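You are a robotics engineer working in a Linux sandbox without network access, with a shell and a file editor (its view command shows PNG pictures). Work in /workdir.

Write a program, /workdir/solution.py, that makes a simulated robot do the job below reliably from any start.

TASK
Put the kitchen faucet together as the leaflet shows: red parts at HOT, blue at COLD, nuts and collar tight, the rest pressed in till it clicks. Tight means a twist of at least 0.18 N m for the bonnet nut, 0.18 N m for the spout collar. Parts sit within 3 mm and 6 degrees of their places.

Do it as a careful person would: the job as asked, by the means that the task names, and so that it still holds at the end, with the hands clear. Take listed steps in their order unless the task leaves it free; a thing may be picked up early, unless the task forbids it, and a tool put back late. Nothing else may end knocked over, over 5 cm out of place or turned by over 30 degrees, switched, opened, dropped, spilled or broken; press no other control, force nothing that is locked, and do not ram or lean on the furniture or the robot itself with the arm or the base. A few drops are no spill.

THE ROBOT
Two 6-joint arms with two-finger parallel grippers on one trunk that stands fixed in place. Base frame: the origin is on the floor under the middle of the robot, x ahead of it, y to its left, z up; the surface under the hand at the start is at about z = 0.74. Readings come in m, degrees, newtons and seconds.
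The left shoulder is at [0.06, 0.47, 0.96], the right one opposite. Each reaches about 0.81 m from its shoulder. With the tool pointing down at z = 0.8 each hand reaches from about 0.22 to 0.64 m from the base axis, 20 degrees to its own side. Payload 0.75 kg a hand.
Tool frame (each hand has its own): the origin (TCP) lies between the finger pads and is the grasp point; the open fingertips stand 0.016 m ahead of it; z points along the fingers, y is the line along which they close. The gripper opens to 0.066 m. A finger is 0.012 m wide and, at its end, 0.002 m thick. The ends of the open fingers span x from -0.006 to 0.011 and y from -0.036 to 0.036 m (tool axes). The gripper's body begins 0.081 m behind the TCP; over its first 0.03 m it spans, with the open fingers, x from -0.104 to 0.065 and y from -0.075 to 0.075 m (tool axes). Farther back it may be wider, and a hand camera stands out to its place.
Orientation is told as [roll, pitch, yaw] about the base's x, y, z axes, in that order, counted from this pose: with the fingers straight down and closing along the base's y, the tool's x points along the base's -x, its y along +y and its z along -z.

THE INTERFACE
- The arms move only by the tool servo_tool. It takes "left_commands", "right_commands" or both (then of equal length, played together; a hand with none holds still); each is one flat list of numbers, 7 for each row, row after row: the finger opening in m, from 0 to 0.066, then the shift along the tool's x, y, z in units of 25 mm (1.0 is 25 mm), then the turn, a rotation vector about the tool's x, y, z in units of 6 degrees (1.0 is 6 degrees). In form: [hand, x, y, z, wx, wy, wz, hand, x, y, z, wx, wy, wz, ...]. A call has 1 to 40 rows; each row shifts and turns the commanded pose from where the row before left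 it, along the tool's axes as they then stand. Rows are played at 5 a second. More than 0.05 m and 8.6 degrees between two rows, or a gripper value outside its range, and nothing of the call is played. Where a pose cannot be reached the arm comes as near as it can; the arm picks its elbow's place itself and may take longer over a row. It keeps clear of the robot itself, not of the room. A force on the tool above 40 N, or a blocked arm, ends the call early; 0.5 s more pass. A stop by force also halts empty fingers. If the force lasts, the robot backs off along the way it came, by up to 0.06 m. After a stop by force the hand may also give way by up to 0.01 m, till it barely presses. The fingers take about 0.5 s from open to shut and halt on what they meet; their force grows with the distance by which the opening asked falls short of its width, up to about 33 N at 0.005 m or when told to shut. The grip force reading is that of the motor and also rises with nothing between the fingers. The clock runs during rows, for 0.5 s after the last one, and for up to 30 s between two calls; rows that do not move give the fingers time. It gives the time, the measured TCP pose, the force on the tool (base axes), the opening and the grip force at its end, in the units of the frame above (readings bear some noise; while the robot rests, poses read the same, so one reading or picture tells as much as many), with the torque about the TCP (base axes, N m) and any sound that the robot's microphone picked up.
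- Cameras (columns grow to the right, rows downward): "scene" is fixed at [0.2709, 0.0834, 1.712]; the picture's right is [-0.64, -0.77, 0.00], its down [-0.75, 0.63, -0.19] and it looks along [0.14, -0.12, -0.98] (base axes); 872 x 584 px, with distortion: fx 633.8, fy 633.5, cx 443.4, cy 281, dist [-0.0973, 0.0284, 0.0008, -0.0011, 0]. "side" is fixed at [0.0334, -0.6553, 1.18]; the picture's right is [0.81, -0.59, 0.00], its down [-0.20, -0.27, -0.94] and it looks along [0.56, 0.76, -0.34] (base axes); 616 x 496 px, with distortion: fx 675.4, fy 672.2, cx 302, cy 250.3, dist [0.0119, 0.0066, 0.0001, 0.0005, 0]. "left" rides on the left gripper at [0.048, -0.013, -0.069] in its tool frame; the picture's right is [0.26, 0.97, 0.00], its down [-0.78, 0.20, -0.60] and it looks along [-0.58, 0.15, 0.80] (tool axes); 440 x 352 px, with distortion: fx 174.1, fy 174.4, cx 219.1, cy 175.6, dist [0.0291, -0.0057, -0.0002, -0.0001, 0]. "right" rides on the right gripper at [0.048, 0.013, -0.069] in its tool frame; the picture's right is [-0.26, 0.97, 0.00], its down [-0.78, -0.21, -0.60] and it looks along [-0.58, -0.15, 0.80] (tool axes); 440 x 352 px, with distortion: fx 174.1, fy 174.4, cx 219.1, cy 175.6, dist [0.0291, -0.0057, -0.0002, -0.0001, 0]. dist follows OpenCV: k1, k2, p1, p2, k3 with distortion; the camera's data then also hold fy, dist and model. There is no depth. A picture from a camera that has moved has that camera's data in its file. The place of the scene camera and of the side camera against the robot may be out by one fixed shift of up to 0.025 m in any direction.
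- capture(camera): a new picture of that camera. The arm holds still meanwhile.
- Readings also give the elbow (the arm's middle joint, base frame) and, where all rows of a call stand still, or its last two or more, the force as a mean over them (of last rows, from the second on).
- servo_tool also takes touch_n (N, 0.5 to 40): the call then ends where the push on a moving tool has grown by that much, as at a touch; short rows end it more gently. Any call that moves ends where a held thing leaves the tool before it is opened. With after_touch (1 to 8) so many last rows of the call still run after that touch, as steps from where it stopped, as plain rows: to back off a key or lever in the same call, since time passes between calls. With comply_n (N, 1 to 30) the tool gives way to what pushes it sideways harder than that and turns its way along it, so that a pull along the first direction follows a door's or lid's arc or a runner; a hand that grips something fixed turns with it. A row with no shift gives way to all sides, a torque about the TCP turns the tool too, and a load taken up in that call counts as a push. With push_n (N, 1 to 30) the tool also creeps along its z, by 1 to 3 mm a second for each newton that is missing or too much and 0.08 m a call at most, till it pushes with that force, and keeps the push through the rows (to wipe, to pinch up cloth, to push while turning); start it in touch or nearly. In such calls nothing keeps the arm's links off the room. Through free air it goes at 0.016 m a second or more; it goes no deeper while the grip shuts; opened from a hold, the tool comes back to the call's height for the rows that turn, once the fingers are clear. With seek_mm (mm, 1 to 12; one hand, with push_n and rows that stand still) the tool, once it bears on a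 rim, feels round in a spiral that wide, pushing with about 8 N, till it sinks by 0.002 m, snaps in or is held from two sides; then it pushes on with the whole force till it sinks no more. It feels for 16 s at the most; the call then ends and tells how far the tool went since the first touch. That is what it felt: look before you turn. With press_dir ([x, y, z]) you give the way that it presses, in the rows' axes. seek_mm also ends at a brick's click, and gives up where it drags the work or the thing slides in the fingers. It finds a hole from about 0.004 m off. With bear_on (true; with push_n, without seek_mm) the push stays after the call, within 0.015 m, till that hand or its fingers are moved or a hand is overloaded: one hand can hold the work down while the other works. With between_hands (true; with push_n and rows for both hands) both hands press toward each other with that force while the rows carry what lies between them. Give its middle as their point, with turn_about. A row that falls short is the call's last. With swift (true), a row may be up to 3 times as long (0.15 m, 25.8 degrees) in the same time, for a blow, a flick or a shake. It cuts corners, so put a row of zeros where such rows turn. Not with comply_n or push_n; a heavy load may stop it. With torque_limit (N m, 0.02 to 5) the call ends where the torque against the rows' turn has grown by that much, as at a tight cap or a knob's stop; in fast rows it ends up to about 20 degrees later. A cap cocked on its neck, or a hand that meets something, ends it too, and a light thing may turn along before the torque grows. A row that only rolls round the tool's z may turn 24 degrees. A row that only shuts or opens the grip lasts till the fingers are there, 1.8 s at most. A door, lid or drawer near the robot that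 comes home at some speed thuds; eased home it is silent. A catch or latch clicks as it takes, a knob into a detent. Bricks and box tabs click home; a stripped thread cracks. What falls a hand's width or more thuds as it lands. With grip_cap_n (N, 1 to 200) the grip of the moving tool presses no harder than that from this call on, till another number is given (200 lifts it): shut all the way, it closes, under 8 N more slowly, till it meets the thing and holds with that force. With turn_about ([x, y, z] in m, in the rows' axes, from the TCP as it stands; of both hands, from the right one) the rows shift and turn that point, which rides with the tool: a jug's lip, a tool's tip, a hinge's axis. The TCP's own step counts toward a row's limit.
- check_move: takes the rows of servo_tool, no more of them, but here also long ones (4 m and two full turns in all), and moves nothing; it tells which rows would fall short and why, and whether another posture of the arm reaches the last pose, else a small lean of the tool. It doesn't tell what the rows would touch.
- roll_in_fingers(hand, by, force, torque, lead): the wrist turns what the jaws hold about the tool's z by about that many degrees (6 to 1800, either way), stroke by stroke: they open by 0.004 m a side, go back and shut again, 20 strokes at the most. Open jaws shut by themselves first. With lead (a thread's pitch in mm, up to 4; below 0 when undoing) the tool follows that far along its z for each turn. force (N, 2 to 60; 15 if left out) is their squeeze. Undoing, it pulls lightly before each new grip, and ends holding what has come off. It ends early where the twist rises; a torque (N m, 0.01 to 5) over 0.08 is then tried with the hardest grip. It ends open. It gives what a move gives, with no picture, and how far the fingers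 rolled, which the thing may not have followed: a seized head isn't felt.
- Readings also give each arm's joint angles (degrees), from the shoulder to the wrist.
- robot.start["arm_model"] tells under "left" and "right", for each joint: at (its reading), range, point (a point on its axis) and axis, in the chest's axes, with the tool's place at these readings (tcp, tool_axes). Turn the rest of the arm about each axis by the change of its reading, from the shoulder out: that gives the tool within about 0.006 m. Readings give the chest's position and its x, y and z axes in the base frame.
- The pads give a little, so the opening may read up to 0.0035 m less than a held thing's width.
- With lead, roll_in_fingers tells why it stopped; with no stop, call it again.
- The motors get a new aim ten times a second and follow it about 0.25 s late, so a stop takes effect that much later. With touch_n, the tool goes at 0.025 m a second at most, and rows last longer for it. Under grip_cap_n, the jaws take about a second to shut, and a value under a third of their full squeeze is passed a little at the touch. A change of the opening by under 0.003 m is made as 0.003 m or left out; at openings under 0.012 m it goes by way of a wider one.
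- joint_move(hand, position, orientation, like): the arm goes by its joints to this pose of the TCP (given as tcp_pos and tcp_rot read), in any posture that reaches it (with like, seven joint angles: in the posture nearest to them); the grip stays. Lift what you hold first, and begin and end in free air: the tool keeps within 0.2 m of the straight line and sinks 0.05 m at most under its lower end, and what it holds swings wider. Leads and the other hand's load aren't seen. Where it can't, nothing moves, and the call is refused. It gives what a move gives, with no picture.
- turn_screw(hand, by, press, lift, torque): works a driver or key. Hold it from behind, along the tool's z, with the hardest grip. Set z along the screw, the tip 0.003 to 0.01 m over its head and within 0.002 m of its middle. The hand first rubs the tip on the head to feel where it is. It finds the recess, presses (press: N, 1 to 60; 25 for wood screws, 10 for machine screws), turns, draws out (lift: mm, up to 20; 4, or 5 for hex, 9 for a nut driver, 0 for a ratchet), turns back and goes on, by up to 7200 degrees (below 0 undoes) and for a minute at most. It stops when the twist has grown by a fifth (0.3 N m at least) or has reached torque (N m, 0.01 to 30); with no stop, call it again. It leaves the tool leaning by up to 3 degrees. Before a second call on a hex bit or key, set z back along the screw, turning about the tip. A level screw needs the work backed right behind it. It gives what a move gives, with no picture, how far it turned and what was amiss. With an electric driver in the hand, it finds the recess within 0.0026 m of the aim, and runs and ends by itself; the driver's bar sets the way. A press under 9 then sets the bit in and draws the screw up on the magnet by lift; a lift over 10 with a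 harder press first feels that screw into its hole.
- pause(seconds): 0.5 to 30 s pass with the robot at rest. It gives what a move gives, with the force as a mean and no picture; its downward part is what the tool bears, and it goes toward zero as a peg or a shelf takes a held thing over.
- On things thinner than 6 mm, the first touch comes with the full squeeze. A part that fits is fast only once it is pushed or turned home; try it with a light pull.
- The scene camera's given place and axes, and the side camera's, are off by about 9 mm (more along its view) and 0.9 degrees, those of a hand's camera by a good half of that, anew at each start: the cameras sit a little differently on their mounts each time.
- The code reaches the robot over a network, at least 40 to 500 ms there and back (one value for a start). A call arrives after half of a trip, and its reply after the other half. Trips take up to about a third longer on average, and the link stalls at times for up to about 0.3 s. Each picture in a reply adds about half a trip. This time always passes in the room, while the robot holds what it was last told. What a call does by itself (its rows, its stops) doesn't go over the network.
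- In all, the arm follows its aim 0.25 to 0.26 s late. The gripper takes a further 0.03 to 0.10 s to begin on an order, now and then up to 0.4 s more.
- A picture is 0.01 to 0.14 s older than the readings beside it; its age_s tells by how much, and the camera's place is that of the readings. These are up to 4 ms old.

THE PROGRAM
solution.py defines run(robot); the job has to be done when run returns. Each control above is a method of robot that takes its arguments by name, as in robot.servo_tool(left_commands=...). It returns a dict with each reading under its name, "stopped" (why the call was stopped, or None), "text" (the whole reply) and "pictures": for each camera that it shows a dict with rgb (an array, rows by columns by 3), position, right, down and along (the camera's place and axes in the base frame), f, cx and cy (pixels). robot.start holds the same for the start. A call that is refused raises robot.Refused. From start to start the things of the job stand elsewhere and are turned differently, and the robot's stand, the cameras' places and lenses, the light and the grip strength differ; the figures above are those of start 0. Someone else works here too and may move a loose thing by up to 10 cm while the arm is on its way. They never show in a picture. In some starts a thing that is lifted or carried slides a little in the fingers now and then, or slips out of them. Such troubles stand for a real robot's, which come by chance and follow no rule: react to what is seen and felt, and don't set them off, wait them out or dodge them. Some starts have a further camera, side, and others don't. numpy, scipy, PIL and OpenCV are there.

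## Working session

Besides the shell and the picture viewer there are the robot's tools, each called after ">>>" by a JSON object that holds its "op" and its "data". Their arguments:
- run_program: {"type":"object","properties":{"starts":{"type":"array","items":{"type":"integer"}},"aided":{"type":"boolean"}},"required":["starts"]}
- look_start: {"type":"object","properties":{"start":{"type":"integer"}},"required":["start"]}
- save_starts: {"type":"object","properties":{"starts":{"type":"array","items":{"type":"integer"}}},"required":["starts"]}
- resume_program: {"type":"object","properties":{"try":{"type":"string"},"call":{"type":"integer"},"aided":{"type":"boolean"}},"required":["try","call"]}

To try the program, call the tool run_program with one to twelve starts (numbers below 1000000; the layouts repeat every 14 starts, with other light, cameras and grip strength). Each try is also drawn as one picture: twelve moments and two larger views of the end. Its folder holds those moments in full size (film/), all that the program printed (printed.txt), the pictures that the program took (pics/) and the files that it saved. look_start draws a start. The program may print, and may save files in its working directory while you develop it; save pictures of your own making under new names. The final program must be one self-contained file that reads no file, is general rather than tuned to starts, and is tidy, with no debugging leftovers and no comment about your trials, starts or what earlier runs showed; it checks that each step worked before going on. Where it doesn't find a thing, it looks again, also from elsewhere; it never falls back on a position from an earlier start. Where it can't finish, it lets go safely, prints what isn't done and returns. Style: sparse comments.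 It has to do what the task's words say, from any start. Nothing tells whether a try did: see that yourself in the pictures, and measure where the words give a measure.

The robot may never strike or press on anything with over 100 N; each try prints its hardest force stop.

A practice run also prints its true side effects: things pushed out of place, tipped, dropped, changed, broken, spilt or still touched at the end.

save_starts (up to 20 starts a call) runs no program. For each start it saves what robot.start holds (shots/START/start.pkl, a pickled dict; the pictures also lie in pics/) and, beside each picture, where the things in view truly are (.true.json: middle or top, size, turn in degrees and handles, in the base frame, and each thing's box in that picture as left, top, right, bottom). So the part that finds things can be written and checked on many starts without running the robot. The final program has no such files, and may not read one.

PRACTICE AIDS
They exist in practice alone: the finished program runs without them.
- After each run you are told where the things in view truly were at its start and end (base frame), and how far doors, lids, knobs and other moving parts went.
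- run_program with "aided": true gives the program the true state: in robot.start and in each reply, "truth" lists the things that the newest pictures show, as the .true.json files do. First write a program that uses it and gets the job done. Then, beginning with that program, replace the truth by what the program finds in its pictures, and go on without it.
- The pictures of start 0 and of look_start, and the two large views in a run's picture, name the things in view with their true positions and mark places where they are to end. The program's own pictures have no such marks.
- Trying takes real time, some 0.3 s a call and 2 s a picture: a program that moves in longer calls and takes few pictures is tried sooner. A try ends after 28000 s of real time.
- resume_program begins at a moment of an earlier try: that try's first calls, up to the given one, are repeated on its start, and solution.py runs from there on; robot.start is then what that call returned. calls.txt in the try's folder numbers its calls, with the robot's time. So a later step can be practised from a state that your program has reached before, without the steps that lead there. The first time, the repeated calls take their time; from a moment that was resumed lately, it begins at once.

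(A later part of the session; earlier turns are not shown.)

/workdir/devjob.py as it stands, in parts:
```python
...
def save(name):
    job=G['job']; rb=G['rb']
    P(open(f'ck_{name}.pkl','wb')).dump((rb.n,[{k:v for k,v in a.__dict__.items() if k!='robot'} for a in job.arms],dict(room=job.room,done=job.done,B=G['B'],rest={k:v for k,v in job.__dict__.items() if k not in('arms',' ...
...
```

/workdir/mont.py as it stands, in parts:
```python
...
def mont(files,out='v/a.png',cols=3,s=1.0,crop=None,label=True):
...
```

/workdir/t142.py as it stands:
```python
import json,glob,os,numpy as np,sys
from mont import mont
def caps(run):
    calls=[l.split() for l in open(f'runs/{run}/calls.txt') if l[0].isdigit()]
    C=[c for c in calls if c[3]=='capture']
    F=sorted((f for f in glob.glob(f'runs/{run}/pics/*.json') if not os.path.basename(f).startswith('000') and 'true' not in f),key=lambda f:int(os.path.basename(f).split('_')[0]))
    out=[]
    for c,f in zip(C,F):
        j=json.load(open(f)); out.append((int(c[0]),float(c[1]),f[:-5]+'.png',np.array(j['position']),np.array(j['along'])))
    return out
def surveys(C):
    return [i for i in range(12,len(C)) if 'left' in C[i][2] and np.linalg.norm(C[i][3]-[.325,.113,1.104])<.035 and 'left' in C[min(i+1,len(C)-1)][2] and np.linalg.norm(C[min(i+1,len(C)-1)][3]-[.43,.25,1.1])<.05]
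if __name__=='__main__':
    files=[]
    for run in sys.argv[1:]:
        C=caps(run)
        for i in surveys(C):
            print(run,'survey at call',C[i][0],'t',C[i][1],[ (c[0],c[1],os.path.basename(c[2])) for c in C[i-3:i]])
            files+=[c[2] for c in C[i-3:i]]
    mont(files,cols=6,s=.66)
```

>>> {"op": "run_program", "data": {"starts": [362,363,364,365,366,367,368,369,370,371,372,373]}}

```text
start 362: the program ran to its end; ended at 1774 s after 954 calls; force stops 0; side effects: none; picture: runs/071_start362/film.png
truly, at the start (base frame, m): red valve cartridge middle [0.406, 0.237, 0.772], turned -94.0 degrees; blue valve cartridge middle [0.461, 0.233, 0.772], turned -94.0 degrees; spout bushing middle [0.438, -0.242, 0.778], turned -85.0 degrees; bonnet nut middle [0.408, 0.13, 0.749], turned -92.0 degrees; bonnet nut middle [0.308, 0.009, 0.749], turned -58.0 degrees; cross handle middle [0.332, -0.084, 0.756], turned -102.0 degrees; cross handle middle [0.358, -0.189, 0.756], turned -73.0 degrees; red index button middle [0.511, 0.23, 0.76], turned -94.0 degrees; blue index button middle [0.556, 0.226, 0.76], turned -94.0 degrees; spout collar middle [0.409, -0.024, 0.752], turned -101.0 degrees; gooseneck spout middle [0.529, -0.2, 0.852], turned -85.0 degrees; cartridge board middle [0.478, 0.232, 0.749], turned -94.0 degrees; spout board middle [0.512, -0.219, 0.762], turned -85.0 degrees
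truly, at the end (base frame, m): red valve cartridge middle [0.51, 0.102, 0.838], turned -105.0 degrees; blue valve cartridge middle [0.51, -0.102, 0.838], turned 179.0 degrees; spout bushing middle [0.51, 0.0, 0.829], turned -29.0 degrees; bonnet nut middle [0.51, 0.102, 0.834], turned -116.0 degrees; bonnet nut middle [0.51, -0.102, 0.834], turned -115.0 degrees; cross handle middle [0.51, 0.102, 0.866], turned -88.0 degrees; cross handle middle [0.51, -0.102, 0.866], turned -91.0 degrees; red index button middle [0.51, 0.102, 0.885], turned -104.0 degrees; blue index button middle [0.51, -0.102, 0.885], turned -120.0 degrees; spout collar middle [0.51, 0.0, 0.837], turned -128.0 degrees; gooseneck spout middle [0.455, 0.0, 0.918], turned -90.0 degrees; cartridge board middle [0.477, 0.232, 0.749], turned -94.0 degrees; spout board middle [0.509, -0.221, 0.762], turned -85.0 degrees
spout collar: the spout collar isn't in its place
The faucet is together.

start 363: the program ran to its end; ended at 1482 s after 894 calls; force stops 0; side effects: none; picture: runs/071_start363/film.png
truly, at the start (base frame, m): red valve cartridge middle [0.351, 0.281, 0.772], turned -91.0 degrees; blue valve cartridge middle [0.406, 0.28, 0.772], turned -91.0 degrees; spout bushing middle [0.453, -0.275, 0.778], turned -79.0 degrees; bonnet nut middle [0.394, 0.17, 0.749], turned -111.0 degrees; bonnet nut middle [0.417, 0.021, 0.749], turned -85.0 degrees; cross handle middle [0.396, -0.088, 0.756], turned -85.0 degrees; cross handle middle [0.371, -0.169, 0.756], turned -102.0 degrees; red index button middle [0.456, 0.279, 0.76], turned -91.0 degrees; blue index button middle [0.501, 0.278, 0.76], turned -91.0 degrees; spout collar middle [0.332, 0.036, 0.752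], turned -81.0 degrees; gooseneck spout middle [0.54, -0.224, 0.852], turned -79.0 degrees; spout board middle [0.525, -0.246, 0.762], turned -79.0 degrees; cartridge board middle [0.424, 0.28, 0.749], turned -91.0 degrees
truly, at the end (base frame, m): red valve cartridge middle [0.51, 0.102, 0.838], turned -105.0 degrees; blue valve cartridge middle [0.51, -0.102, 0.838], turned -148.0 degrees; spout bushing middle [0.51, 0.0, 0.829], turned -28.0 degrees; bonnet nut middle [0.51, 0.101, 0.834], turned -123.0 degrees; bonnet nut middle [0.51, -0.102, 0.834], turned -69.0 degrees; cross handle middle [0.51, 0.101, 0.866], turned 2.0 degrees; cross handle middle [0.51, -0.102, 0.866], turned -90.0 degrees; red index button middle [0.51, 0.101, 0.885], turned -105.0 degrees; blue index button middle [0.51, -0.102, 0.885], turned 180.0 degrees; spout collar middle [0.51, 0.0, 0.837], turned -116.0 degrees; gooseneck spout middle [0.455, 0.0, 0.918], turned -90.0 degrees; cartridge board middle [0.424, 0.28, 0.749], turned -91.0 degrees; spout board middle [0.521, -0.247, 0.762], turned -79.0 degrees
The faucet is together.

start 364: the program ran to its end; ended at 1483 s after 890 calls; force stops 0; side effects: none; picture: runs/071_start364/film.png
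truly, at the start (base frame, m): red valve cartridge middle [0.429, 0.197, 0.772], turned -62.0 degrees; blue valve cartridge middle [0.478, 0.223, 0.772], turned -62.0 degrees; spout bushing middle [0.423, -0.247, 0.778], turned -91.0 degrees; bonnet nut middle [0.29, 0.197, 0.749], turned -89.0 degrees; bonnet nut middle [0.347, 0.052, 0.749], turned -88.0 degrees; cross handle middle [0.415, 0.003, 0.756], turned -98.0 degrees; cross handle middle [0.362, -0.123, 0.756], turned -56.0 degrees; red index button middle [0.522, 0.247, 0.76], turned -62.0 degrees; blue index button middle [0.562, 0.268, 0.76], turned -62.0 degrees; spout collar middle [0.289, -0.029, 0.752], turned -75.0 degrees; gooseneck spout middle [0.518, -0.215, 0.852], turned -91.0 degrees; spout board middle [0.499, -0.233, 0.762], turned -91.0 degrees; cartridge board middle [0.493, 0.231, 0.749], turned -62.0 degrees
truly, at the end (base frame, m): red valve cartridge middle [0.51, 0.101, 0.838], turned -75.0 degrees; blue valve cartridge middle [0.51, -0.101, 0.838], turned -136.0 degrees; spout bushing middle [0.51, 0.0, 0.829], turned -29.0 degrees; bonnet nut middle [0.51, 0.101, 0.834], turned -90.0 degrees; bonnet nut middle [0.51, -0.102, 0.834], turned -145.0 degrees; cross handle middle [0.51, 0.101, 0.866], turned -2.0 degrees; cross handle middle [0.51, -0.102, 0.866], turned -91.0 degrees; red index button middle [0.51, 0.101, 0.885], turned -90.0 degrees; blue index button middle [0.51, -0.102, 0.885], turned -150.0 degrees; spout collar middle [0.51, 0.0, 0.837], turned -27.0 degrees; gooseneck spout middle [0.455, 0.0, 0.918], turned -90.0 degrees; spout board middle [0.498, -0.234, 0.762], turned -92.0 degrees; cartridge board middle [0.494, 0.231, 0.749], turned -62.0 degrees
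The faucet is together.

start 365: the program ran to its end; ended at 1645 s after 868 calls; force stops 0; side effects: none; picture: runs/071_start365/film.png
truly, at the start (base frame, m): red valve cartridge middle [0.406, 0.26, 0.772], turned -98.0 degrees; blue valve cartridge middle [0.46, 0.252, 0.772], turned -98.0 degrees; spout bushing middle [0.406, -0.261, 0.778], turned -86.0 degrees; bonnet nut middle [0.423, 0.142, 0.749], turned -104.0 degrees; bonnet nut middle [0.35, 0.131, 0.749], turned -80.0 degrees; cross handle middle [0.34, -0.067, 0.756], turned -70.0 degrees; cross handle middle [0.332, -0.157, 0.756], turned -89.0 degrees; red index button middle [0.51, 0.245, 0.76], turned -98.0 degrees; blue index button middle [0.554, 0.239, 0.76], turned -98.0 degrees; spout collar middle [0.331, 0.022, 0.752], turned -85.0 degrees; gooseneck spout middle [0.498, -0.221, 0.852], turned -86.0 degrees; spout board middle [0.48, -0.24, 0.762], turned -86.0 degrees; cartridge board middle [0.477, 0.25, 0.749], turned -98.0 degrees
truly, at the end (base frame, m): red valve cartridge middle [0.51, 0.101, 0.838], turned -104.0 degrees; blue valve cartridge middle [0.51, -0.102, 0.838], turned -180.0 degrees; spout bushing middle [0.51, 0.0, 0.829], turned -121.0 degrees; bonnet nut middle [0.51, 0.102, 0.834], turned -135.0 degrees; bonnet nut middle [0.51, -0.102, 0.834], turned -131.0 degrees; cross handle middle [0.51, 0.102, 0.866], turned -92.0 degrees; cross handle middle [0.51, -0.102, 0.866], turned -91.0 degrees; red index button middle [0.51, 0.102, 0.885], turned -120.0 degrees; blue index button middle [0.51, -0.102, 0.885], turned -121.0 degrees; spout collar middle [0.51, 0.0, 0.837], turned -114.0 degrees; gooseneck spout middle [0.455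, 0.0, 0.918], turned -90.0 degrees; spout board middle [0.472, -0.244, 0.762], turned -87.0 degrees; cartridge board middle [0.477, 0.249, 0.749], turned -97.0 degrees
spout: the spout isn't in its place
The faucet is together.

start 366: the program ran to its end; ended at 2953 s after 1456 calls; force stops 1, the hardest at 40 N; side effects: none; picture: runs/071_start366/film.png
truly, at the start (base frame, m): red valve cartridge middle [0.42, 0.249, 0.772], turned -89.0 degrees; blue valve cartridge middle [0.475, 0.25, 0.772], turned -89.0 degrees; spout bushing middle [0.426, -0.229, 0.778], turned -97.0 degrees; bonnet nut middle [0.338, 0.261, 0.749], turned -81.0 degrees; bonnet nut middle [0.293, 0.108, 0.749], turned -53.0 degrees; cross handle middle [0.384, -0.084, 0.756], turned -116.0 degrees; cross handle middle [0.343, -0.204, 0.756], turned -58.0 degrees; red index button middle [0.524, 0.251, 0.76], turned -89.0 degrees; blue index button middle [0.569, 0.252, 0.76], turned -89.0 degrees; spout collar middle [0.319, 0.038, 0.752], turned -105.0 degrees; gooseneck spout middle [0.524, -0.207, 0.852], turned -97.0 degrees; spout board middle [0.504, -0.223, 0.762], turned -97.0 degrees; cartridge board middle [0.492, 0.251, 0.749], turned -89.0 degrees
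truly, at the end (base frame, m): red valve cartridge middle [0.51, 0.102, 0.838], turned -90.0 degrees; blue valve cartridge middle [0.51, -0.102, 0.838], turned 180.0 degrees; spout bushing middle [0.51, 0.0, 0.829], turned -122.0 degrees; bonnet nut middle [0.51, 0.101, 0.834], turned -103.0 degrees; bonnet nut middle [0.51, -0.102, 0.834], turned -128.0 degrees; cross handle middle [0.51, 0.101, 0.866], turned 0.0 degrees; cross handle middle [0.51, -0.102, 0.866], turned -92.0 degrees; red index button middle [0.51, 0.101, 0.885], turned -106.0 degrees; blue index button middle [0.51, -0.102, 0.885], turned 78.0 degrees; spout collar middle [0.51, 0.0, 0.837], turned -70.0 degrees; gooseneck spout middle [0.455, -0.001, 0.918], turned -89.0 degrees; spout board middle [0.501, -0.224, 0.762], turned -98.0 degrees; cartridge board middle [0.491, 0.251, 0.749], turned -89.0 degrees
blue button: the blue button isn't in its place
blue button: the blue button isn't in its place
The faucet is together.

start 367: the program ran to its end; ended at 1840 s after 937 calls; force stops 0; side effects: none; picture: runs/071_start367/film.png
truly, at the start (base frame, m): red valve cartridge middle [0.41, 0.219, 0.772], turned -72.0 degrees; blue valve cartridge middle [0.462, 0.237, 0.772], turned -72.0 degrees; spout bushing middle [0.404, -0.241, 0.778], turned -82.0 degrees; bonnet nut middle [0.325, 0.196, 0.749], turned -73.0 degrees; bonnet nut middle [0.409, 0.023, 0.749], turned -86.0 degrees; cross handle middle [0.304, -0.079, 0.756], turned -53.0 degrees; cross handle middle [0.314, -0.226, 0.756], turned -61.0 degrees; red index button middle [0.509, 0.252, 0.76], turned -72.0 degrees; blue index button middle [0.552, 0.266, 0.76], turned -72.0 degrees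; spout collar middle [0.419, 0.088, 0.752], turned -67.0 degrees; gooseneck spout middle [0.493, -0.195, 0.852], turned -82.0 degrees; cartridge board middle [0.478, 0.242, 0.749], turned -72.0 degrees; spout board middle [0.477, -0.215, 0.762], turned -82.0 degrees
truly, at the end (base frame, m): red valve cartridge middle [0.51, 0.101, 0.838], turned -90.0 degrees; blue valve cartridge middle [0.51, -0.102, 0.838], turned 179.0 degrees; spout bushing middle [0.51, 0.0, 0.829], turned -121.0 degrees; bonnet nut middle [0.51, 0.101, 0.834], turned -69.0 degrees; bonnet nut middle [0.51, -0.102, 0.834], turned -131.0 degrees; cross handle middle [0.51, 0.101, 0.866], turned 2.0 degrees; cross handle middle [0.51, -0.102, 0.866], turned -91.0 degrees; red index button middle [0.51, 0.101, 0.885], turned -90.0 degrees; blue index button middle [0.51, -0.102, 0.885], turned -105.0 degrees; spout collar middle [0.51, 0.0, 0.837], turned -108.0 degrees; gooseneck spout middle [0.455, 0.001, 0.918], turned -91.0 degrees; spout board middle [0.475, -0.217, 0.762], turned -83.0 degrees; cartridge board middle [0.476, 0.242, 0.749], turned -72.0 degrees
cross handle: the cross handle isn't in its place
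The faucet is together.

start 368: the program ran to its end; ended at 1397 s after 796 calls; force stops 1, the hardest at 41 N; side effects: none; picture: runs/071_start368/film.png
truly, at the start (base frame, m): red valve cartridge middle [0.427, 0.263, 0.772], turned -92.0 degrees; blue valve cartridge middle [0.482, 0.261, 0.772], turned -92.0 degrees; spout bushing middle [0.4, -0.285, 0.778], turned -77.0 degrees; bonnet nut middle [0.355, 0.243, 0.749], turned -87.0 degrees; bonnet nut middle [0.275, 0.026, 0.749], turned -88.0 degrees; cross handle middle [0.384, -0.053, 0.756], turned -113.0 degrees; cross handle middle [0.319, -0.234, 0.756], turned -56.0 degrees; red index button middle [0.532, 0.259, 0.76], turned -92.0 degrees; blue index button middle [0.576, 0.257, 0.76], turned -92.0 degrees; spout collar middle [0.421, 0.155, 0.752], turned -89.0 degrees; gooseneck spout middle [0.485, -0.231, 0.852], turned -77.0 degrees; spout board middle [0.471, -0.253, 0.762], turned -77.0 degrees; cartridge board middle [0.499, 0.26, 0.749], turned -92.0 degrees
truly, at the end (base frame, m): red valve cartridge middle [0.51, 0.102, 0.838], turned -90.0 degrees; blue valve cartridge middle [0.51, -0.102, 0.838], turned -150.0 degrees; spout bushing middle [0.51, 0.0, 0.829], turned -28.0 degrees; bonnet nut middle [0.51, 0.101, 0.834], turned -104.0 degrees; bonnet nut middle [0.51, -0.102, 0.834], turned -113.0 degrees; cross handle middle [0.51, 0.101, 0.866], turned -178.0 degrees; cross handle middle [0.51, -0.102, 0.866], turned -90.0 degrees; red index button middle [0.51, 0.101, 0.885], turned -119.0 degrees; blue index button middle [0.51, -0.102, 0.885], turned -120.0 degrees; spout collar middle [0.51, 0.0, 0.837], turned -117.0 degrees; gooseneck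 spout middle [0.455, -0.001, 0.918], turned -89.0 degrees; spout board middle [0.467, -0.255, 0.762], turned -77.0 degrees; cartridge board middle [0.498, 0.259, 0.749], turned -93.0 degrees
The faucet is together.

start 369: the program ran to its end; ended at 1989 s after 960 calls; force stops 1, the hardest at 40 N; side effects: none; picture: runs/071_start369/film.png
truly, at the start (base frame, m): red valve cartridge middle [0.399, 0.23, 0.772], turned -84.0 degrees; blue valve cartridge middle [0.453, 0.236, 0.772], turned -84.0 degrees; spout bushing middle [0.397, -0.251, 0.778], turned -88.0 degrees; bonnet nut middle [0.309, 0.246, 0.749], turned -77.0 degrees; bonnet nut middle [0.314, 0.146, 0.749], turned -72.0 degrees; cross handle middle [0.413, 0.045, 0.756], turned -101.0 degrees; cross handle middle [0.358, -0.063, 0.756], turned -107.0 degrees; red index button middle [0.503, 0.241, 0.76], turned -84.0 degrees; blue index button middle [0.548, 0.246, 0.76], turned -84.0 degrees; spout collar middle [0.331, 0.059, 0.752], turned -89.0 degrees; gooseneck spout middle [0.49, -0.213, 0.852], turned -88.0 degrees; spout board middle [0.473, -0.231, 0.762], turned -88.0 degrees; cartridge board middle [0.471, 0.238, 0.749], turned -84.0 degrees
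truly, at the end (base frame, m): red valve cartridge middle [0.51, 0.102, 0.838], turned -90.0 degrees; blue valve cartridge middle [0.51, -0.102, 0.838], turned -166.0 degrees; spout bushing middle [0.51, 0.0, 0.829], turned -47.0 degrees; bonnet nut middle [0.51, 0.101, 0.834], turned -70.0 degrees; bonnet nut middle [0.51, -0.102, 0.834], turned -134.0 degrees; cross handle middle [0.51, 0.101, 0.866], turned 1.0 degrees; cross handle middle [0.51, -0.102, 0.866], turned 178.0 degrees; red index button middle [0.51, 0.101, 0.885], turned -105.0 degrees; blue index button middle [0.51, -0.102, 0.885], turned -134.0 degrees; spout collar middle [0.51, 0.0, 0.837], turned 173.0 degrees; gooseneck spout middle [0.455, 0.0, 0.918], turned -91.0 degrees; spout board middle [0.465, -0.235, 0.762], turned -87.0 degrees; cartridge board middle [0.47, 0.237, 0.749], turned -84.0 degrees
spout: the spout isn't in its place
The faucet is together.

start 370: the program ran to its end; ended at 1650 s after 927 calls; force stops 0; side effects: none; picture: runs/071_start370/film.png
truly, at the start (base frame, m): red valve cartridge middle [0.424, 0.249, 0.772], turned -96.0 degrees; blue valve cartridge middle [0.479, 0.244, 0.772], turned -96.0 degrees; spout bushing middle [0.451, -0.301, 0.778], turned -69.0 degrees; bonnet nut middle [0.431, 0.135, 0.749], turned -101.0 degrees; bonnet nut middle [0.29, 0.086, 0.749], turned -59.0 degrees; cross handle middle [0.371, -0.064, 0.756], turned -94.0 degrees; cross handle middle [0.338, -0.18, 0.756], turned -34.0 degrees; red index button middle [0.529, 0.238, 0.76], turned -96.0 degrees; blue index button middle [0.574, 0.234, 0.76], turned -96.0 degrees; spout collar middle [0.41, 0.062, 0.752], turned -65.0 degrees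; gooseneck spout middle [0.527, -0.236, 0.852], turned -69.0 degrees; cartridge board middle [0.496, 0.242, 0.749], turned -96.0 degrees; spout board middle [0.516, -0.259, 0.762], turned -69.0 degrees
truly, at the end (base frame, m): red valve cartridge middle [0.51, 0.102, 0.838], turned -105.0 degrees; blue valve cartridge middle [0.51, -0.102, 0.838], turned -150.0 degrees; spout bushing middle [0.51, 0.0, 0.829], turned -124.0 degrees; bonnet nut middle [0.51, 0.101, 0.834], turned -150.0 degrees; bonnet nut middle [0.51, -0.102, 0.834], turned -91.0 degrees; cross handle middle [0.51, 0.101, 0.866], turned 3.0 degrees; cross handle middle [0.51, -0.102, 0.866], turned -1.0 degrees; red index button middle [0.51, 0.101, 0.885], turned -120.0 degrees; blue index button middle [0.51, -0.102, 0.885], turned -150.0 degrees; spout collar middle [0.51, 0.0, 0.837], turned -62.0 degrees; gooseneck spout middle [0.455, 0.0, 0.918], turned -90.0 degrees; spout board middle [0.509, -0.262, 0.762], turned -71.0 degrees; cartridge board middle [0.496, 0.242, 0.749], turned -96.0 degrees
spout: the spout isn't in its place
The faucet is together.

start 371: the program ran to its end; ended at 1731 s after 900 calls; force stops 0; side effects: none; picture: runs/071_start371/film.png
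truly, at the start (base frame, m): red valve cartridge middle [0.416, 0.275, 0.772], turned -102.0 degrees; blue valve cartridge middle [0.47, 0.264, 0.772], turned -102.0 degrees; spout bushing middle [0.399, -0.24, 0.778], turned -97.0 degrees; bonnet nut middle [0.396, 0.153, 0.749], turned -125.0 degrees; bonnet nut middle [0.39, 0.073, 0.749], turned -67.0 degrees; cross handle middle [0.378, -0.045, 0.756], turned -78.0 degrees; cross handle middle [0.307, -0.146, 0.756], turned -65.0 degrees; red index button middle [0.519, 0.254, 0.76], turned -102.0 degrees; blue index button middle [0.563, 0.245, 0.76], turned -102.0 degrees; spout collar middle [0.297, -0.029, 0.752], turned -119.0 degrees; gooseneck spout middle [0.497, -0.218, 0.852], turned -97.0 degrees; spout board middle [0.477, -0.234, 0.762], turned -97.0 degrees; cartridge board middle [0.487, 0.26, 0.749], turned -102.0 degrees
truly, at the end (base frame, m): red valve cartridge middle [0.51, 0.102, 0.838], turned -105.0 degrees; blue valve cartridge middle [0.51, -0.102, 0.838], turned 180.0 degrees; spout bushing middle [0.51, 0.0, 0.829], turned -120.0 degrees; bonnet nut middle [0.51, 0.102, 0.834], turned -111.0 degrees; bonnet nut middle [0.51, -0.102, 0.834], turned -133.0 degrees; cross handle middle [0.51, 0.102, 0.866], turned -86.0 degrees; cross handle middle [0.51, -0.102, 0.866], turned -90.0 degrees; red index button middle [0.51, 0.102, 0.885], turned -105.0 degrees; blue index button middle [0.51, -0.102, 0.885], turned -150.0 degrees; spout collar middle [0.51, 0.0, 0.837], turned -93.0 degrees; gooseneck spout middle [0.455, -0.001, 0.918], turned -89.0 degrees; spout board middle [0.474, -0.235, 0.762], turned -98.0 degrees; cartridge board middle [0.486, 0.261, 0.749], turned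 -101.0 degrees
spout collar: stopped in row 6 (left hand): the held thing left the tool; the commanded pose is now the measured one
The faucet is together.

start 372: the program ran to its end; ended at 1461 s after 826 calls; force stops 0; side effects: none; picture: runs/071_start372/film.png
truly, at the start (base frame, m): red valve cartridge middle [0.415, 0.28, 0.772], turned -89.0 degrees; blue valve cartridge middle [0.47, 0.281, 0.772], turned -89.0 degrees; spout bushing middle [0.345, -0.274, 0.778], turned -92.0 degrees; bonnet nut middle [0.349, 0.188, 0.749], turned -97.0 degrees; bonnet nut middle [0.29, 0.046, 0.749], turned -72.0 degrees; cross handle middle [0.416, 0.013, 0.756], turned -74.0 degrees; cross handle middle [0.307, -0.061, 0.756], turned -65.0 degrees; red index button middle [0.52, 0.282, 0.76], turned -89.0 degrees; blue index button middle [0.565, 0.283, 0.76], turned -89.0 degrees; spout collar middle [0.396, 0.118, 0.752], turned -66.0 degrees; gooseneck spout middle [0.441, -0.243, 0.852], turned -92.0 degrees; spout board middle [0.422, -0.261, 0.762], turned -92.0 degrees; cartridge board middle [0.487, 0.281, 0.749], turned -89.0 degrees
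truly, at the end (base frame, m): red valve cartridge middle [0.51, 0.101, 0.838], turned -104.0 degrees; blue valve cartridge middle [0.51, -0.102, 0.838], turned -122.0 degrees; spout bushing middle [0.51, 0.0, 0.829], turned -136.0 degrees; bonnet nut middle [0.51, 0.101, 0.834], turned -102.0 degrees; bonnet nut middle [0.51, -0.102, 0.834], turned -86.0 degrees; cross handle middle [0.51, 0.101, 0.866], turned -179.0 degrees; cross handle middle [0.51, -0.102, 0.866], turned -91.0 degrees; red index button middle [0.51, 0.101, 0.885], turned -134.0 degrees; blue index button middle [0.51, -0.102, 0.885], turned -121.0 degrees; spout collar middle [0.51, 0.0, 0.837], turned -85.0 degrees; gooseneck spout middle [0.455, 0.0, 0.918], turned -90.0 degrees; spout board middle [0.418, -0.262, 0.762], turned -92.0 degrees; cartridge board middle [0.487, 0.281, 0.749], turned -89.0 degrees
The faucet is together.

start 373: the program ran to its end; ended at 1778 s after 946 calls; force stops 0; side effects: none; picture: runs/071_start373/film.png
truly, at the start (base frame, m): red valve cartridge middle [0.416, 0.257, 0.772], turned -92.0 degrees; blue valve cartridge middle [0.47, 0.255, 0.772], turned -92.0 degrees; spout bushing middle [0.4, -0.236, 0.778], turned -85.0 degrees; bonnet nut middle [0.427, 0.128, 0.749], turned -73.0 degrees; bonnet nut middle [0.337, 0.136, 0.749], turned -77.0 degrees; cross handle middle [0.342, -0.071, 0.756], turned -118.0 degrees; cross handle middle [0.3, -0.219, 0.756], turned -69.0 degrees; red index button middle [0.52, 0.252, 0.76], turned -92.0 degrees; blue index button middle [0.565, 0.251, 0.76], turned -92.0 degrees; spout collar middle [0.405, 0.016, 0.752], turned -69.0 degrees; gooseneck spout middle [0.491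, -0.194, 0.852], turned -85.0 degrees; spout board middle [0.474, -0.213, 0.762], turned -85.0 degrees; cartridge board middle [0.488, 0.254, 0.749], turned -92.0 degrees; faucet leaflet middle [0.715, 0.017, 0.873], turned -89.0 degrees
truly, at the end (base frame, m): red valve cartridge middle [0.51, 0.102, 0.838], turned -105.0 degrees; blue valve cartridge middle [0.51, -0.102, 0.838], turned 165.0 degrees; spout bushing middle [0.51, 0.0, 0.829], turned -30.0 degrees; bonnet nut middle [0.51, -0.102, 0.834], turned 157.0 degrees; bonnet nut middle [0.51, 0.102, 0.834], turned -69.0 degrees; cross handle middle [0.51, 0.102, 0.866], turned -90.0 degrees; cross handle middle [0.51, -0.102, 0.866], turned -92.0 degrees; red index button middle [0.51, 0.102, 0.885], turned -120.0 degrees; blue index button middle [0.51, -0.102, 0.885], turned -106.0 degrees; spout collar middle [0.51, 0.0, 0.837], turned -64.0 degrees; gooseneck spout middle [0.455, -0.001, 0.918], turned -89.0 degrees; spout board middle [0.472, -0.214, 0.762], turned -86.0 degrees; cartridge board middle [0.489, 0.254, 0.749], turned -93.0 degrees
The faucet is together.
```

```bash
cd /workdir
python - <<'E'
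import glob
from PIL import Image, ImageDraw
W,H=420,282
M=Image.new('RGB',(W*4,H*3))
for i,s in enumerate(range(362,374)):
    im=Image.open(sorted(glob.glob(f'runs/071_start{s}/film/*.png'))[-1]).convert('RGB')
    t=im.resize((W,H),Image.LANCZOS); ImageDraw.Draw(t).text((4,4),str(s),fill=(255,255,0)); M.paste(t,((i%4)*W,(i//4)*H))
M.save('ends_071.png')
E
sed -i 's/files+=\[c\[2\] for c in C\[i-3:i\]\]/files+=[c[2] for c in C[:i] if "scene" not in c[2]][-4:]/; s/cols=6,s=.66/cols=4,s=.85/' t142.py; python t142.py 071_start365 071_start369 071_start370 071_start366
```

```text
071_start365 survey at call 627 t 1208.8 [(614, 1164.1, '667_left.png'), (616, 1173.1, '669_left.png'), (624, 1197.2, '678_right.png')]
071_start369 survey at call 660 t 1416.7 [(645, 1365.8, '699_left.png'), (648, 1379.1, '702_left.png'), (657, 1404.4, '711_right.png')]
071_start370 survey at call 662 t 1204.2 [(648, 1156.1, '700_left.png'), (651, 1168.7, '703_left.png'), (659, 1193.2, '712_right.png')]
071_start366 survey at call 1074 t 1869.5 [(1058, 1825.3, '1118_left.png'), (1068, 1845.3, '1128_left.png'), (1071, 1860.4, '1131_right.png')]
071_start366 survey at call 1255 t 2371.2 [(1238, 2343.0, '1303_right.png'), (1240, 2344.5, '1305_right.png'), (1246, 2351.1, '1311_right.png')]
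```

View /workdir/ends_071.png

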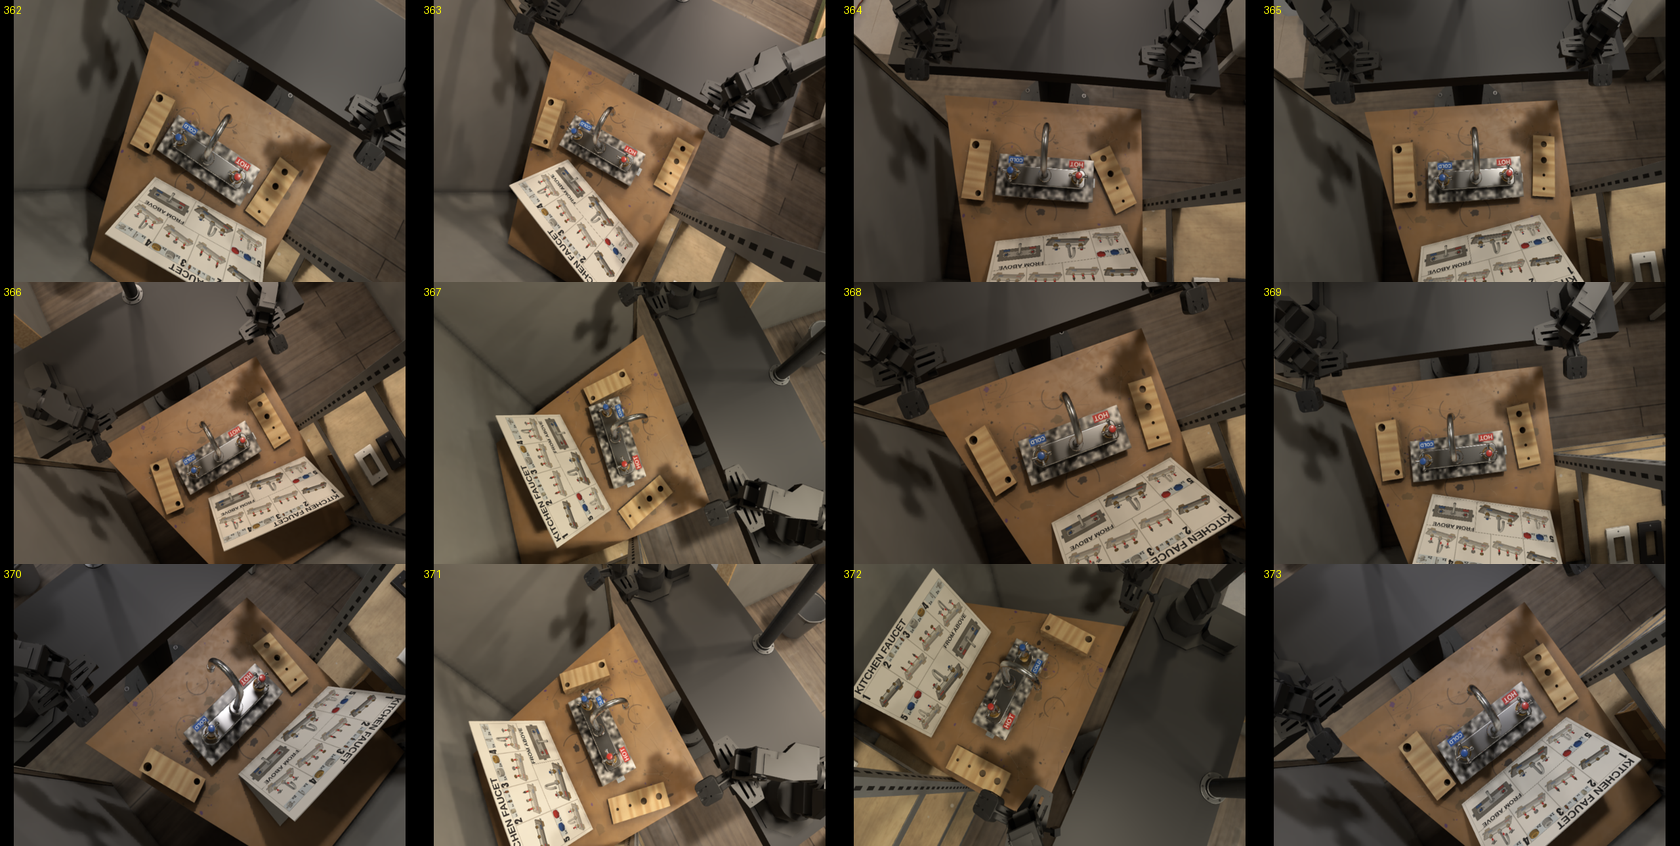

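View /workdir/v/a.png

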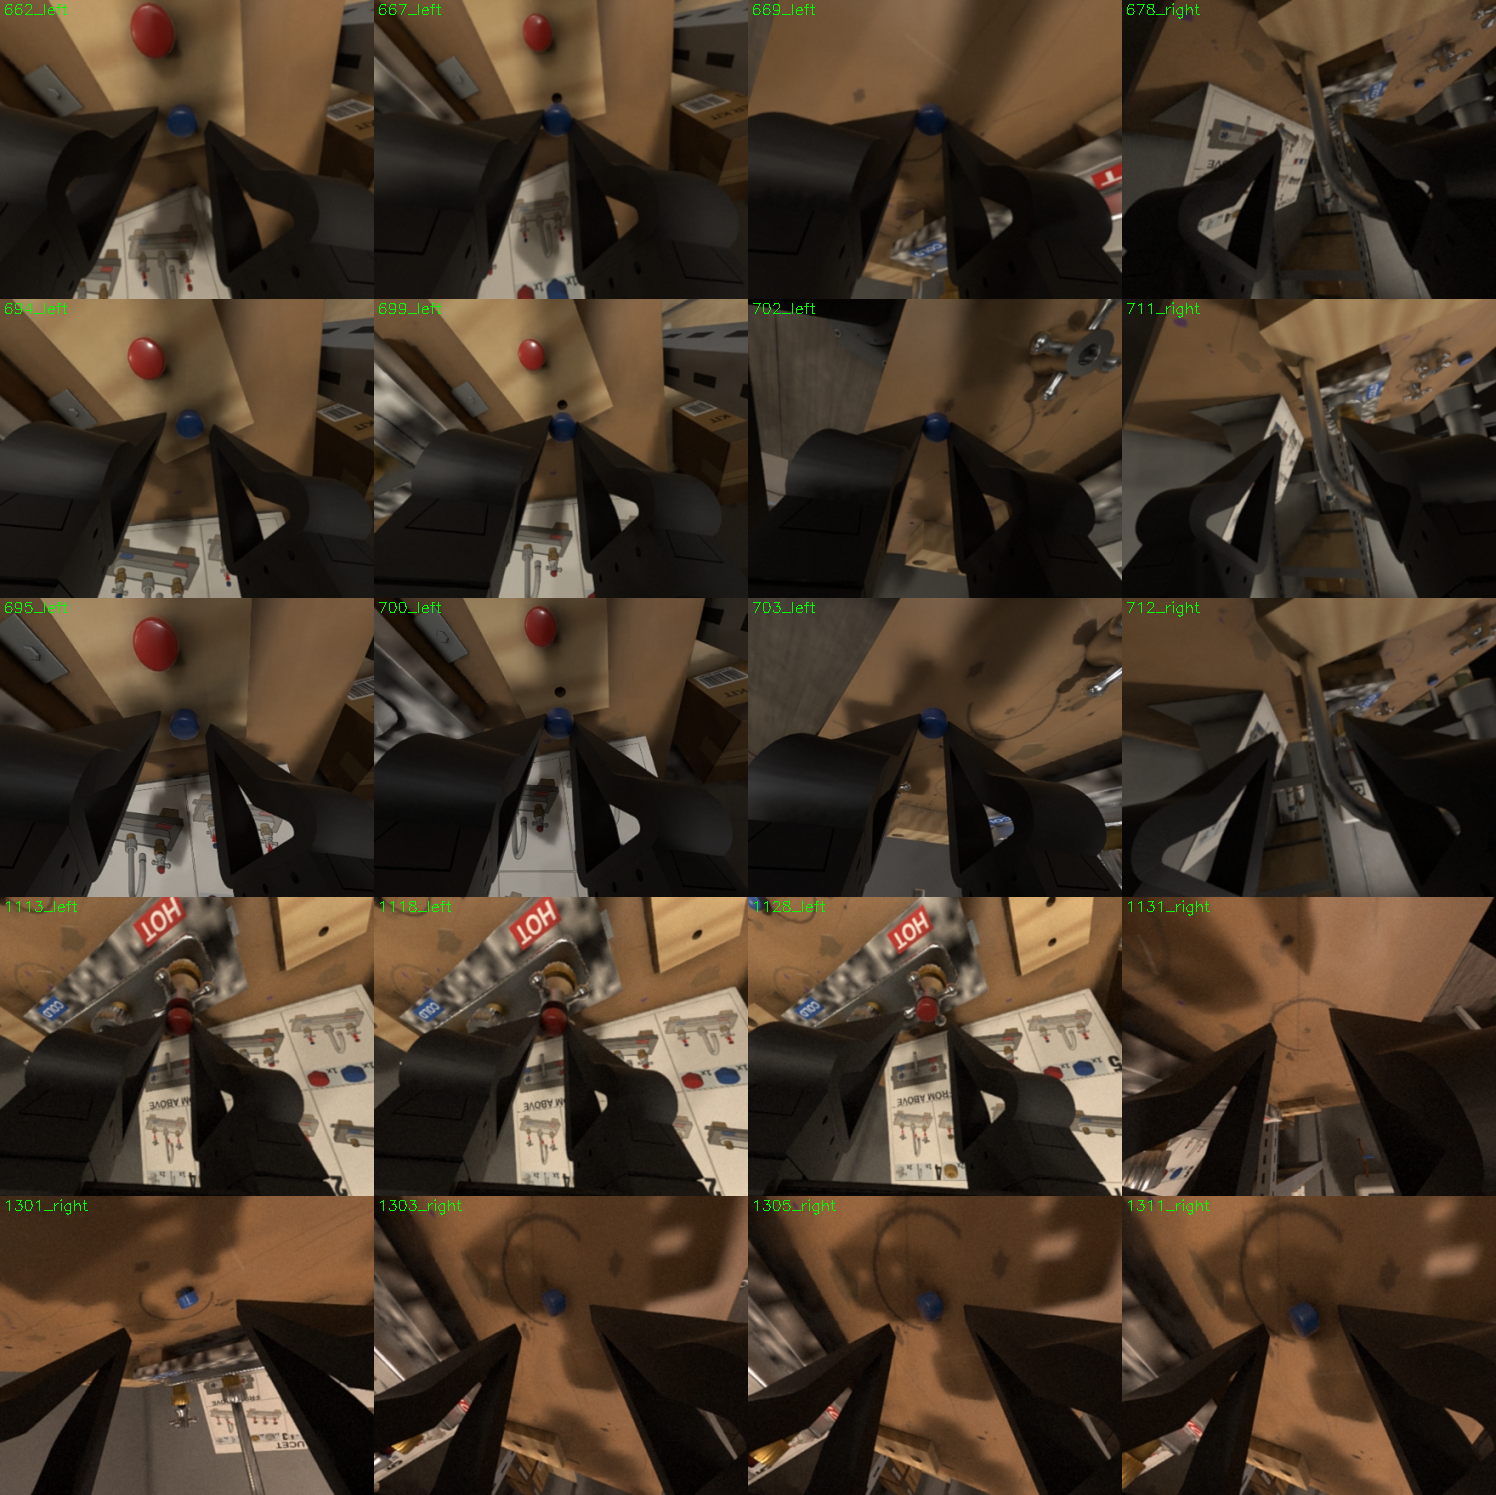

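```bash
cd /workdir && python - <<'E'
from t142 import *
C=caps('071_start366'); S=surveys(C)
skip=set()
for i in S: skip|=set(range(i,i+16))
sel=[c for k,c in enumerate(C) if k not in skip and c[1]>1855 and 'scene' not in c[2]]
print(len(sel),[(c[0],int(c[1])) for c in sel])
mont([c[2] for c in sel],cols=11,s=.68,crop=(100,20,340,230))
E
```

```text
82 [(1071, 1860), (1119, 2009), (1121, 2019), (1124, 2042), (1126, 2045), (1128, 2047), (1133, 2056), (1135, 2063), (1141, 2075), (1143, 2079), (1146, 2091), (1149, 2112), (1151, 2113), (1154, 2117), (1159, 2126), (1162, 2139), (1172, 2155), (1175, 2169), (1178, 2182), (1180, 2196), (1182, 2198), (1184, 2201), (1191, 2212), (1193, 2223), (1202, 2243), (1204, 2248), (1206, 2254), (1208, 2271), (1211, 2274), (1213, 2276), (1218, 2284), (1220, 2289), (1230, 2307), (1233, 2319), (1236, 2330), (1238, 2343), (1240, 2344), (1246, 2351), (1295, 2513), (1298, 2524), (1304, 2538), (1307, 2550), (1310, 2565), (1313, 2591), (1315, 2592), (1318, 2596), (1323, 2605), (1325, 2612), (1333, 2634), (1335, 2643), (1337, 2646), (1340, 2667), (1342, 2668), (1344, 2671), (1351, 2681), (1353, 2690), (1364, 2715), (1366, 2719), (1369, 2730), (1372, 2754), (1374, 2756), (1376, 2758), (1381, 2765), (1383, 2773), (1391, 2789), (1394, 2802), (1397, 2817), (1399, 2829), (1401, 2831), (1403, 2833), (1410, 2843), (1412, 2850), (1420, 2866), (1422, 2872), (1424, 2878), (1427, 2897), (1429, 2900), (1433, 2904), (1438, 2912), (1441, 2929), (1447, 2936), (1455, 2948)]
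```

View /workdir/v/a.png

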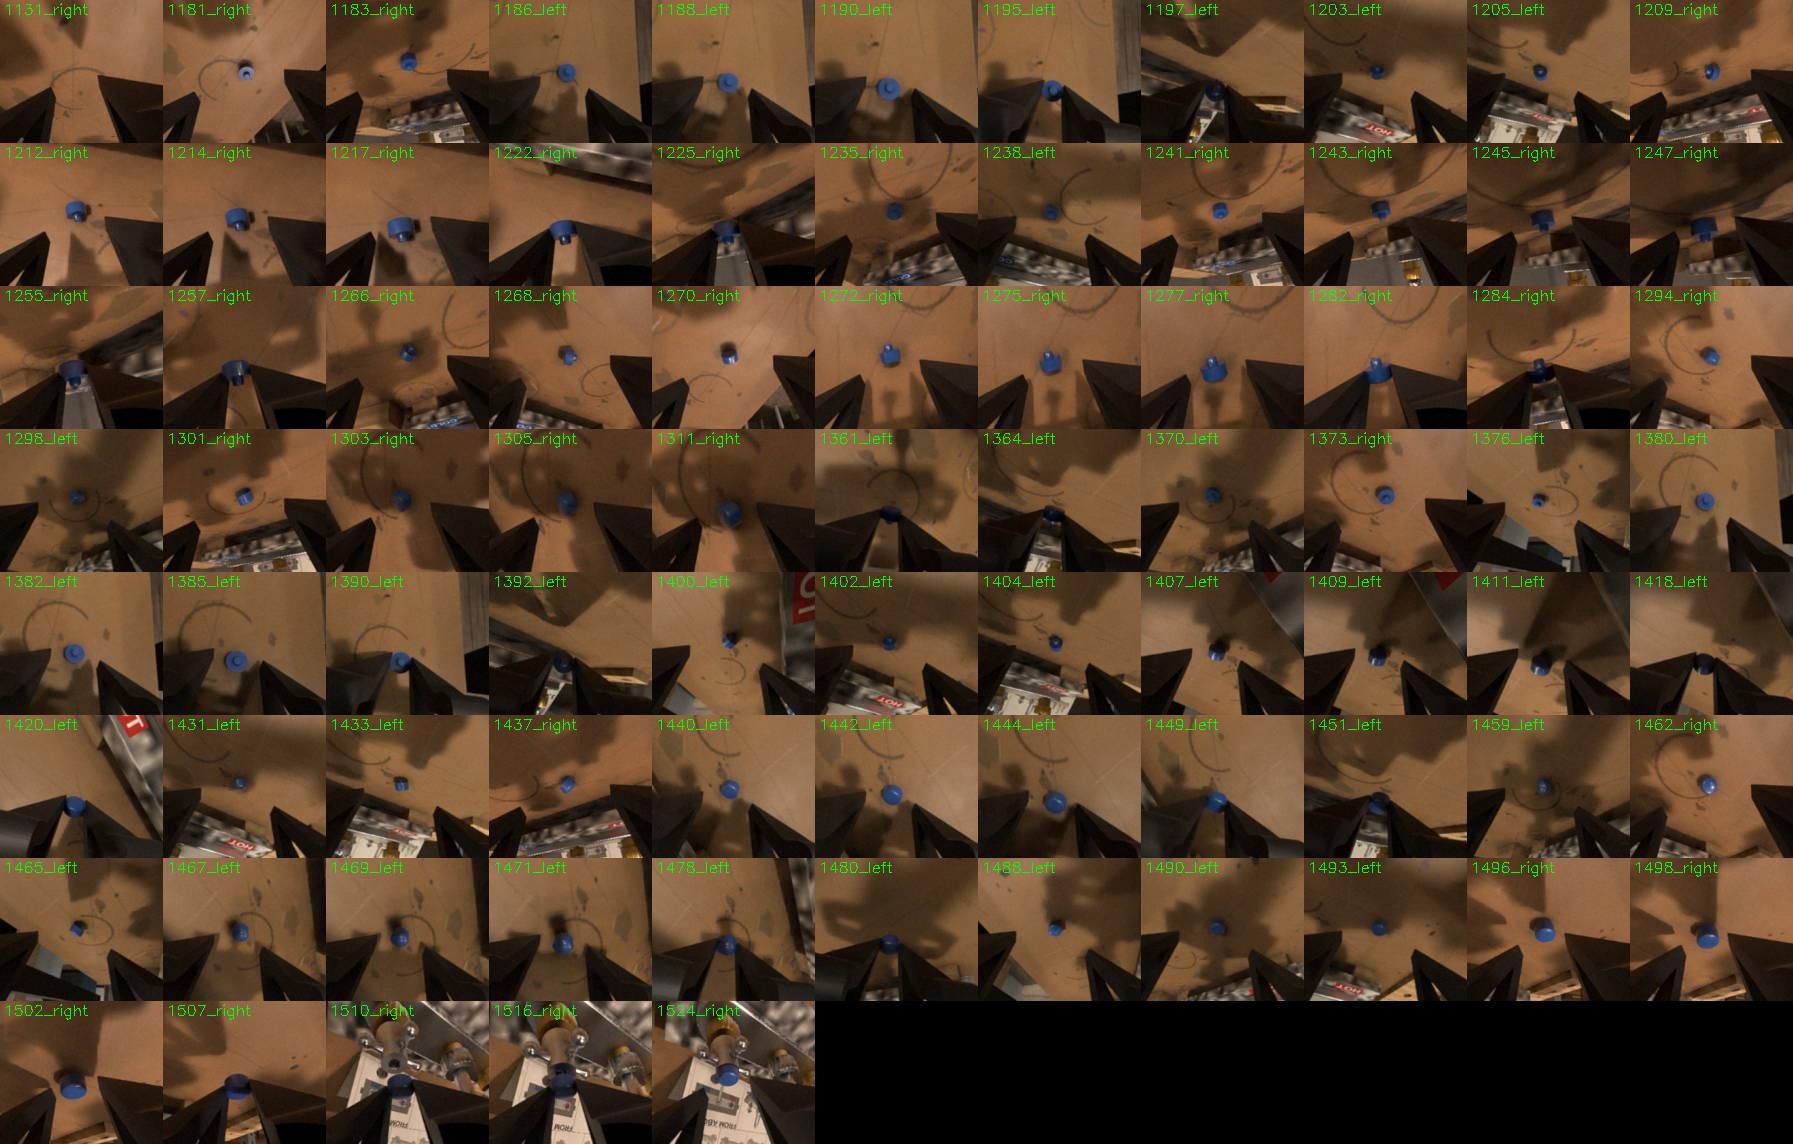

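```bash
cd /workdir && python t142.py 071_start362 071_start367 071_start371; cmp solution.py old/solution_071.py && cmp solution.py runs/071_start373/solution.py && echo "final == tested"; sed -n 1,6p solution.py; grep -n "#" solution.py | cut -c1-170; grep -n "print(" solution.py; grep -n -i "start [0-9]\|trial\|earlier run\|debug\|TODO" solution.py
```

```text
071_start362 survey at call 169 t 348.5 [(162, 325.3, '191_right.png'), (165, 338.3, '195_left.png'), (167, 344.7, '197_left.png')]
071_start367 survey at call 831 t 1572.6 [(809, 1513.3, '865_left.png'), (825, 1552.9, '881_left.png'), (828, 1563.9, '884_right.png')]
071_start371 survey at call 192 t 394.6 [(177, 371.2, '207_left.png'), (179, 373.3, '210_left.png'), (183, 377.9, '214_left.png')]
final == tested
"""Puts the kitchen faucet together.

Each hand's camera is calibrated on the faucet's body and on the hand's own fingers, and all poses are kept in the
faucet's frame: its origin is on the floor under the middle port, with HOT toward +y. Parts are found by fitting
their edges, measured again in the fingers, and checked by sight once they are pressed or screwed home."""

23:# ---------------------------------------------------------------- geometry
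100:# ---------------------------------------------------------------- edge fitting
288:# A model maps the eye's place to its visible edges: points, tangents, outward directions, kinds.
332:# ---------------------------------------------------------------- shapes
336:TUNNEL = (-1, -.11, 0), (1, .11, SLAB - .021)  # the slab stands on two runners
616:HANDLE, RAISED_HANDLE = Handle(4.8, 2.8, GREY), Handle(5.9, 3.9, ANY)  # near the table, the chrome's outline mirrors the wood
623:# How many there are of each shape, the holes in the boards that parts come in, and where to look first for the others.
630:# A part's stances on level ground, some more for when it leans on something, and the tilts from which it drops nearer to upright.
641:# How a part's colour differs from the wood's, if not by being bluer.
645:# ---------------------------------------------------------------- one arm
657:PLATFORM = .15, .82  # front and top of the robot's own stand
658:PAD, WRIST = np.array([.0034, 0, .011]), np.array([0, 0, -.2])  # the middle of the grip and of the wrist, in the tool's frame
704:    # Kinematics
766:    # Motion
907:    # Sight
972:# ---------------------------------------------------------------- the work area
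976:SLIDE = .025  # room that is left under the spout, which can slide a long way in the fingers
1109:        quality = .45 if shape is BUSHING else .33  # the bushing's empty hole looks much like it
1330:# ---------------------------------------------------------------- the job
1363:# The left hand's x, y, z, azimuth and lean; the right hand's are their mirror images.
1368:ROLLED_OVER = np.array([-25, -30, -35, -40]) * DEG  # leans that reach under the spout
1561:    # Looking
1645:        whole = arm.thing.toppled or shape.bands  # without its O-rings, a cartridge is easily mixed up with the port below
1670:    # Planning
1773:    # Handling
1498:                print(f"{name}: {trouble}")
2073:                print(trouble)
2088:        print(trouble)
2091:    print("Not fitted: " + ", ".join(left) if left else "The faucet is together.")
```

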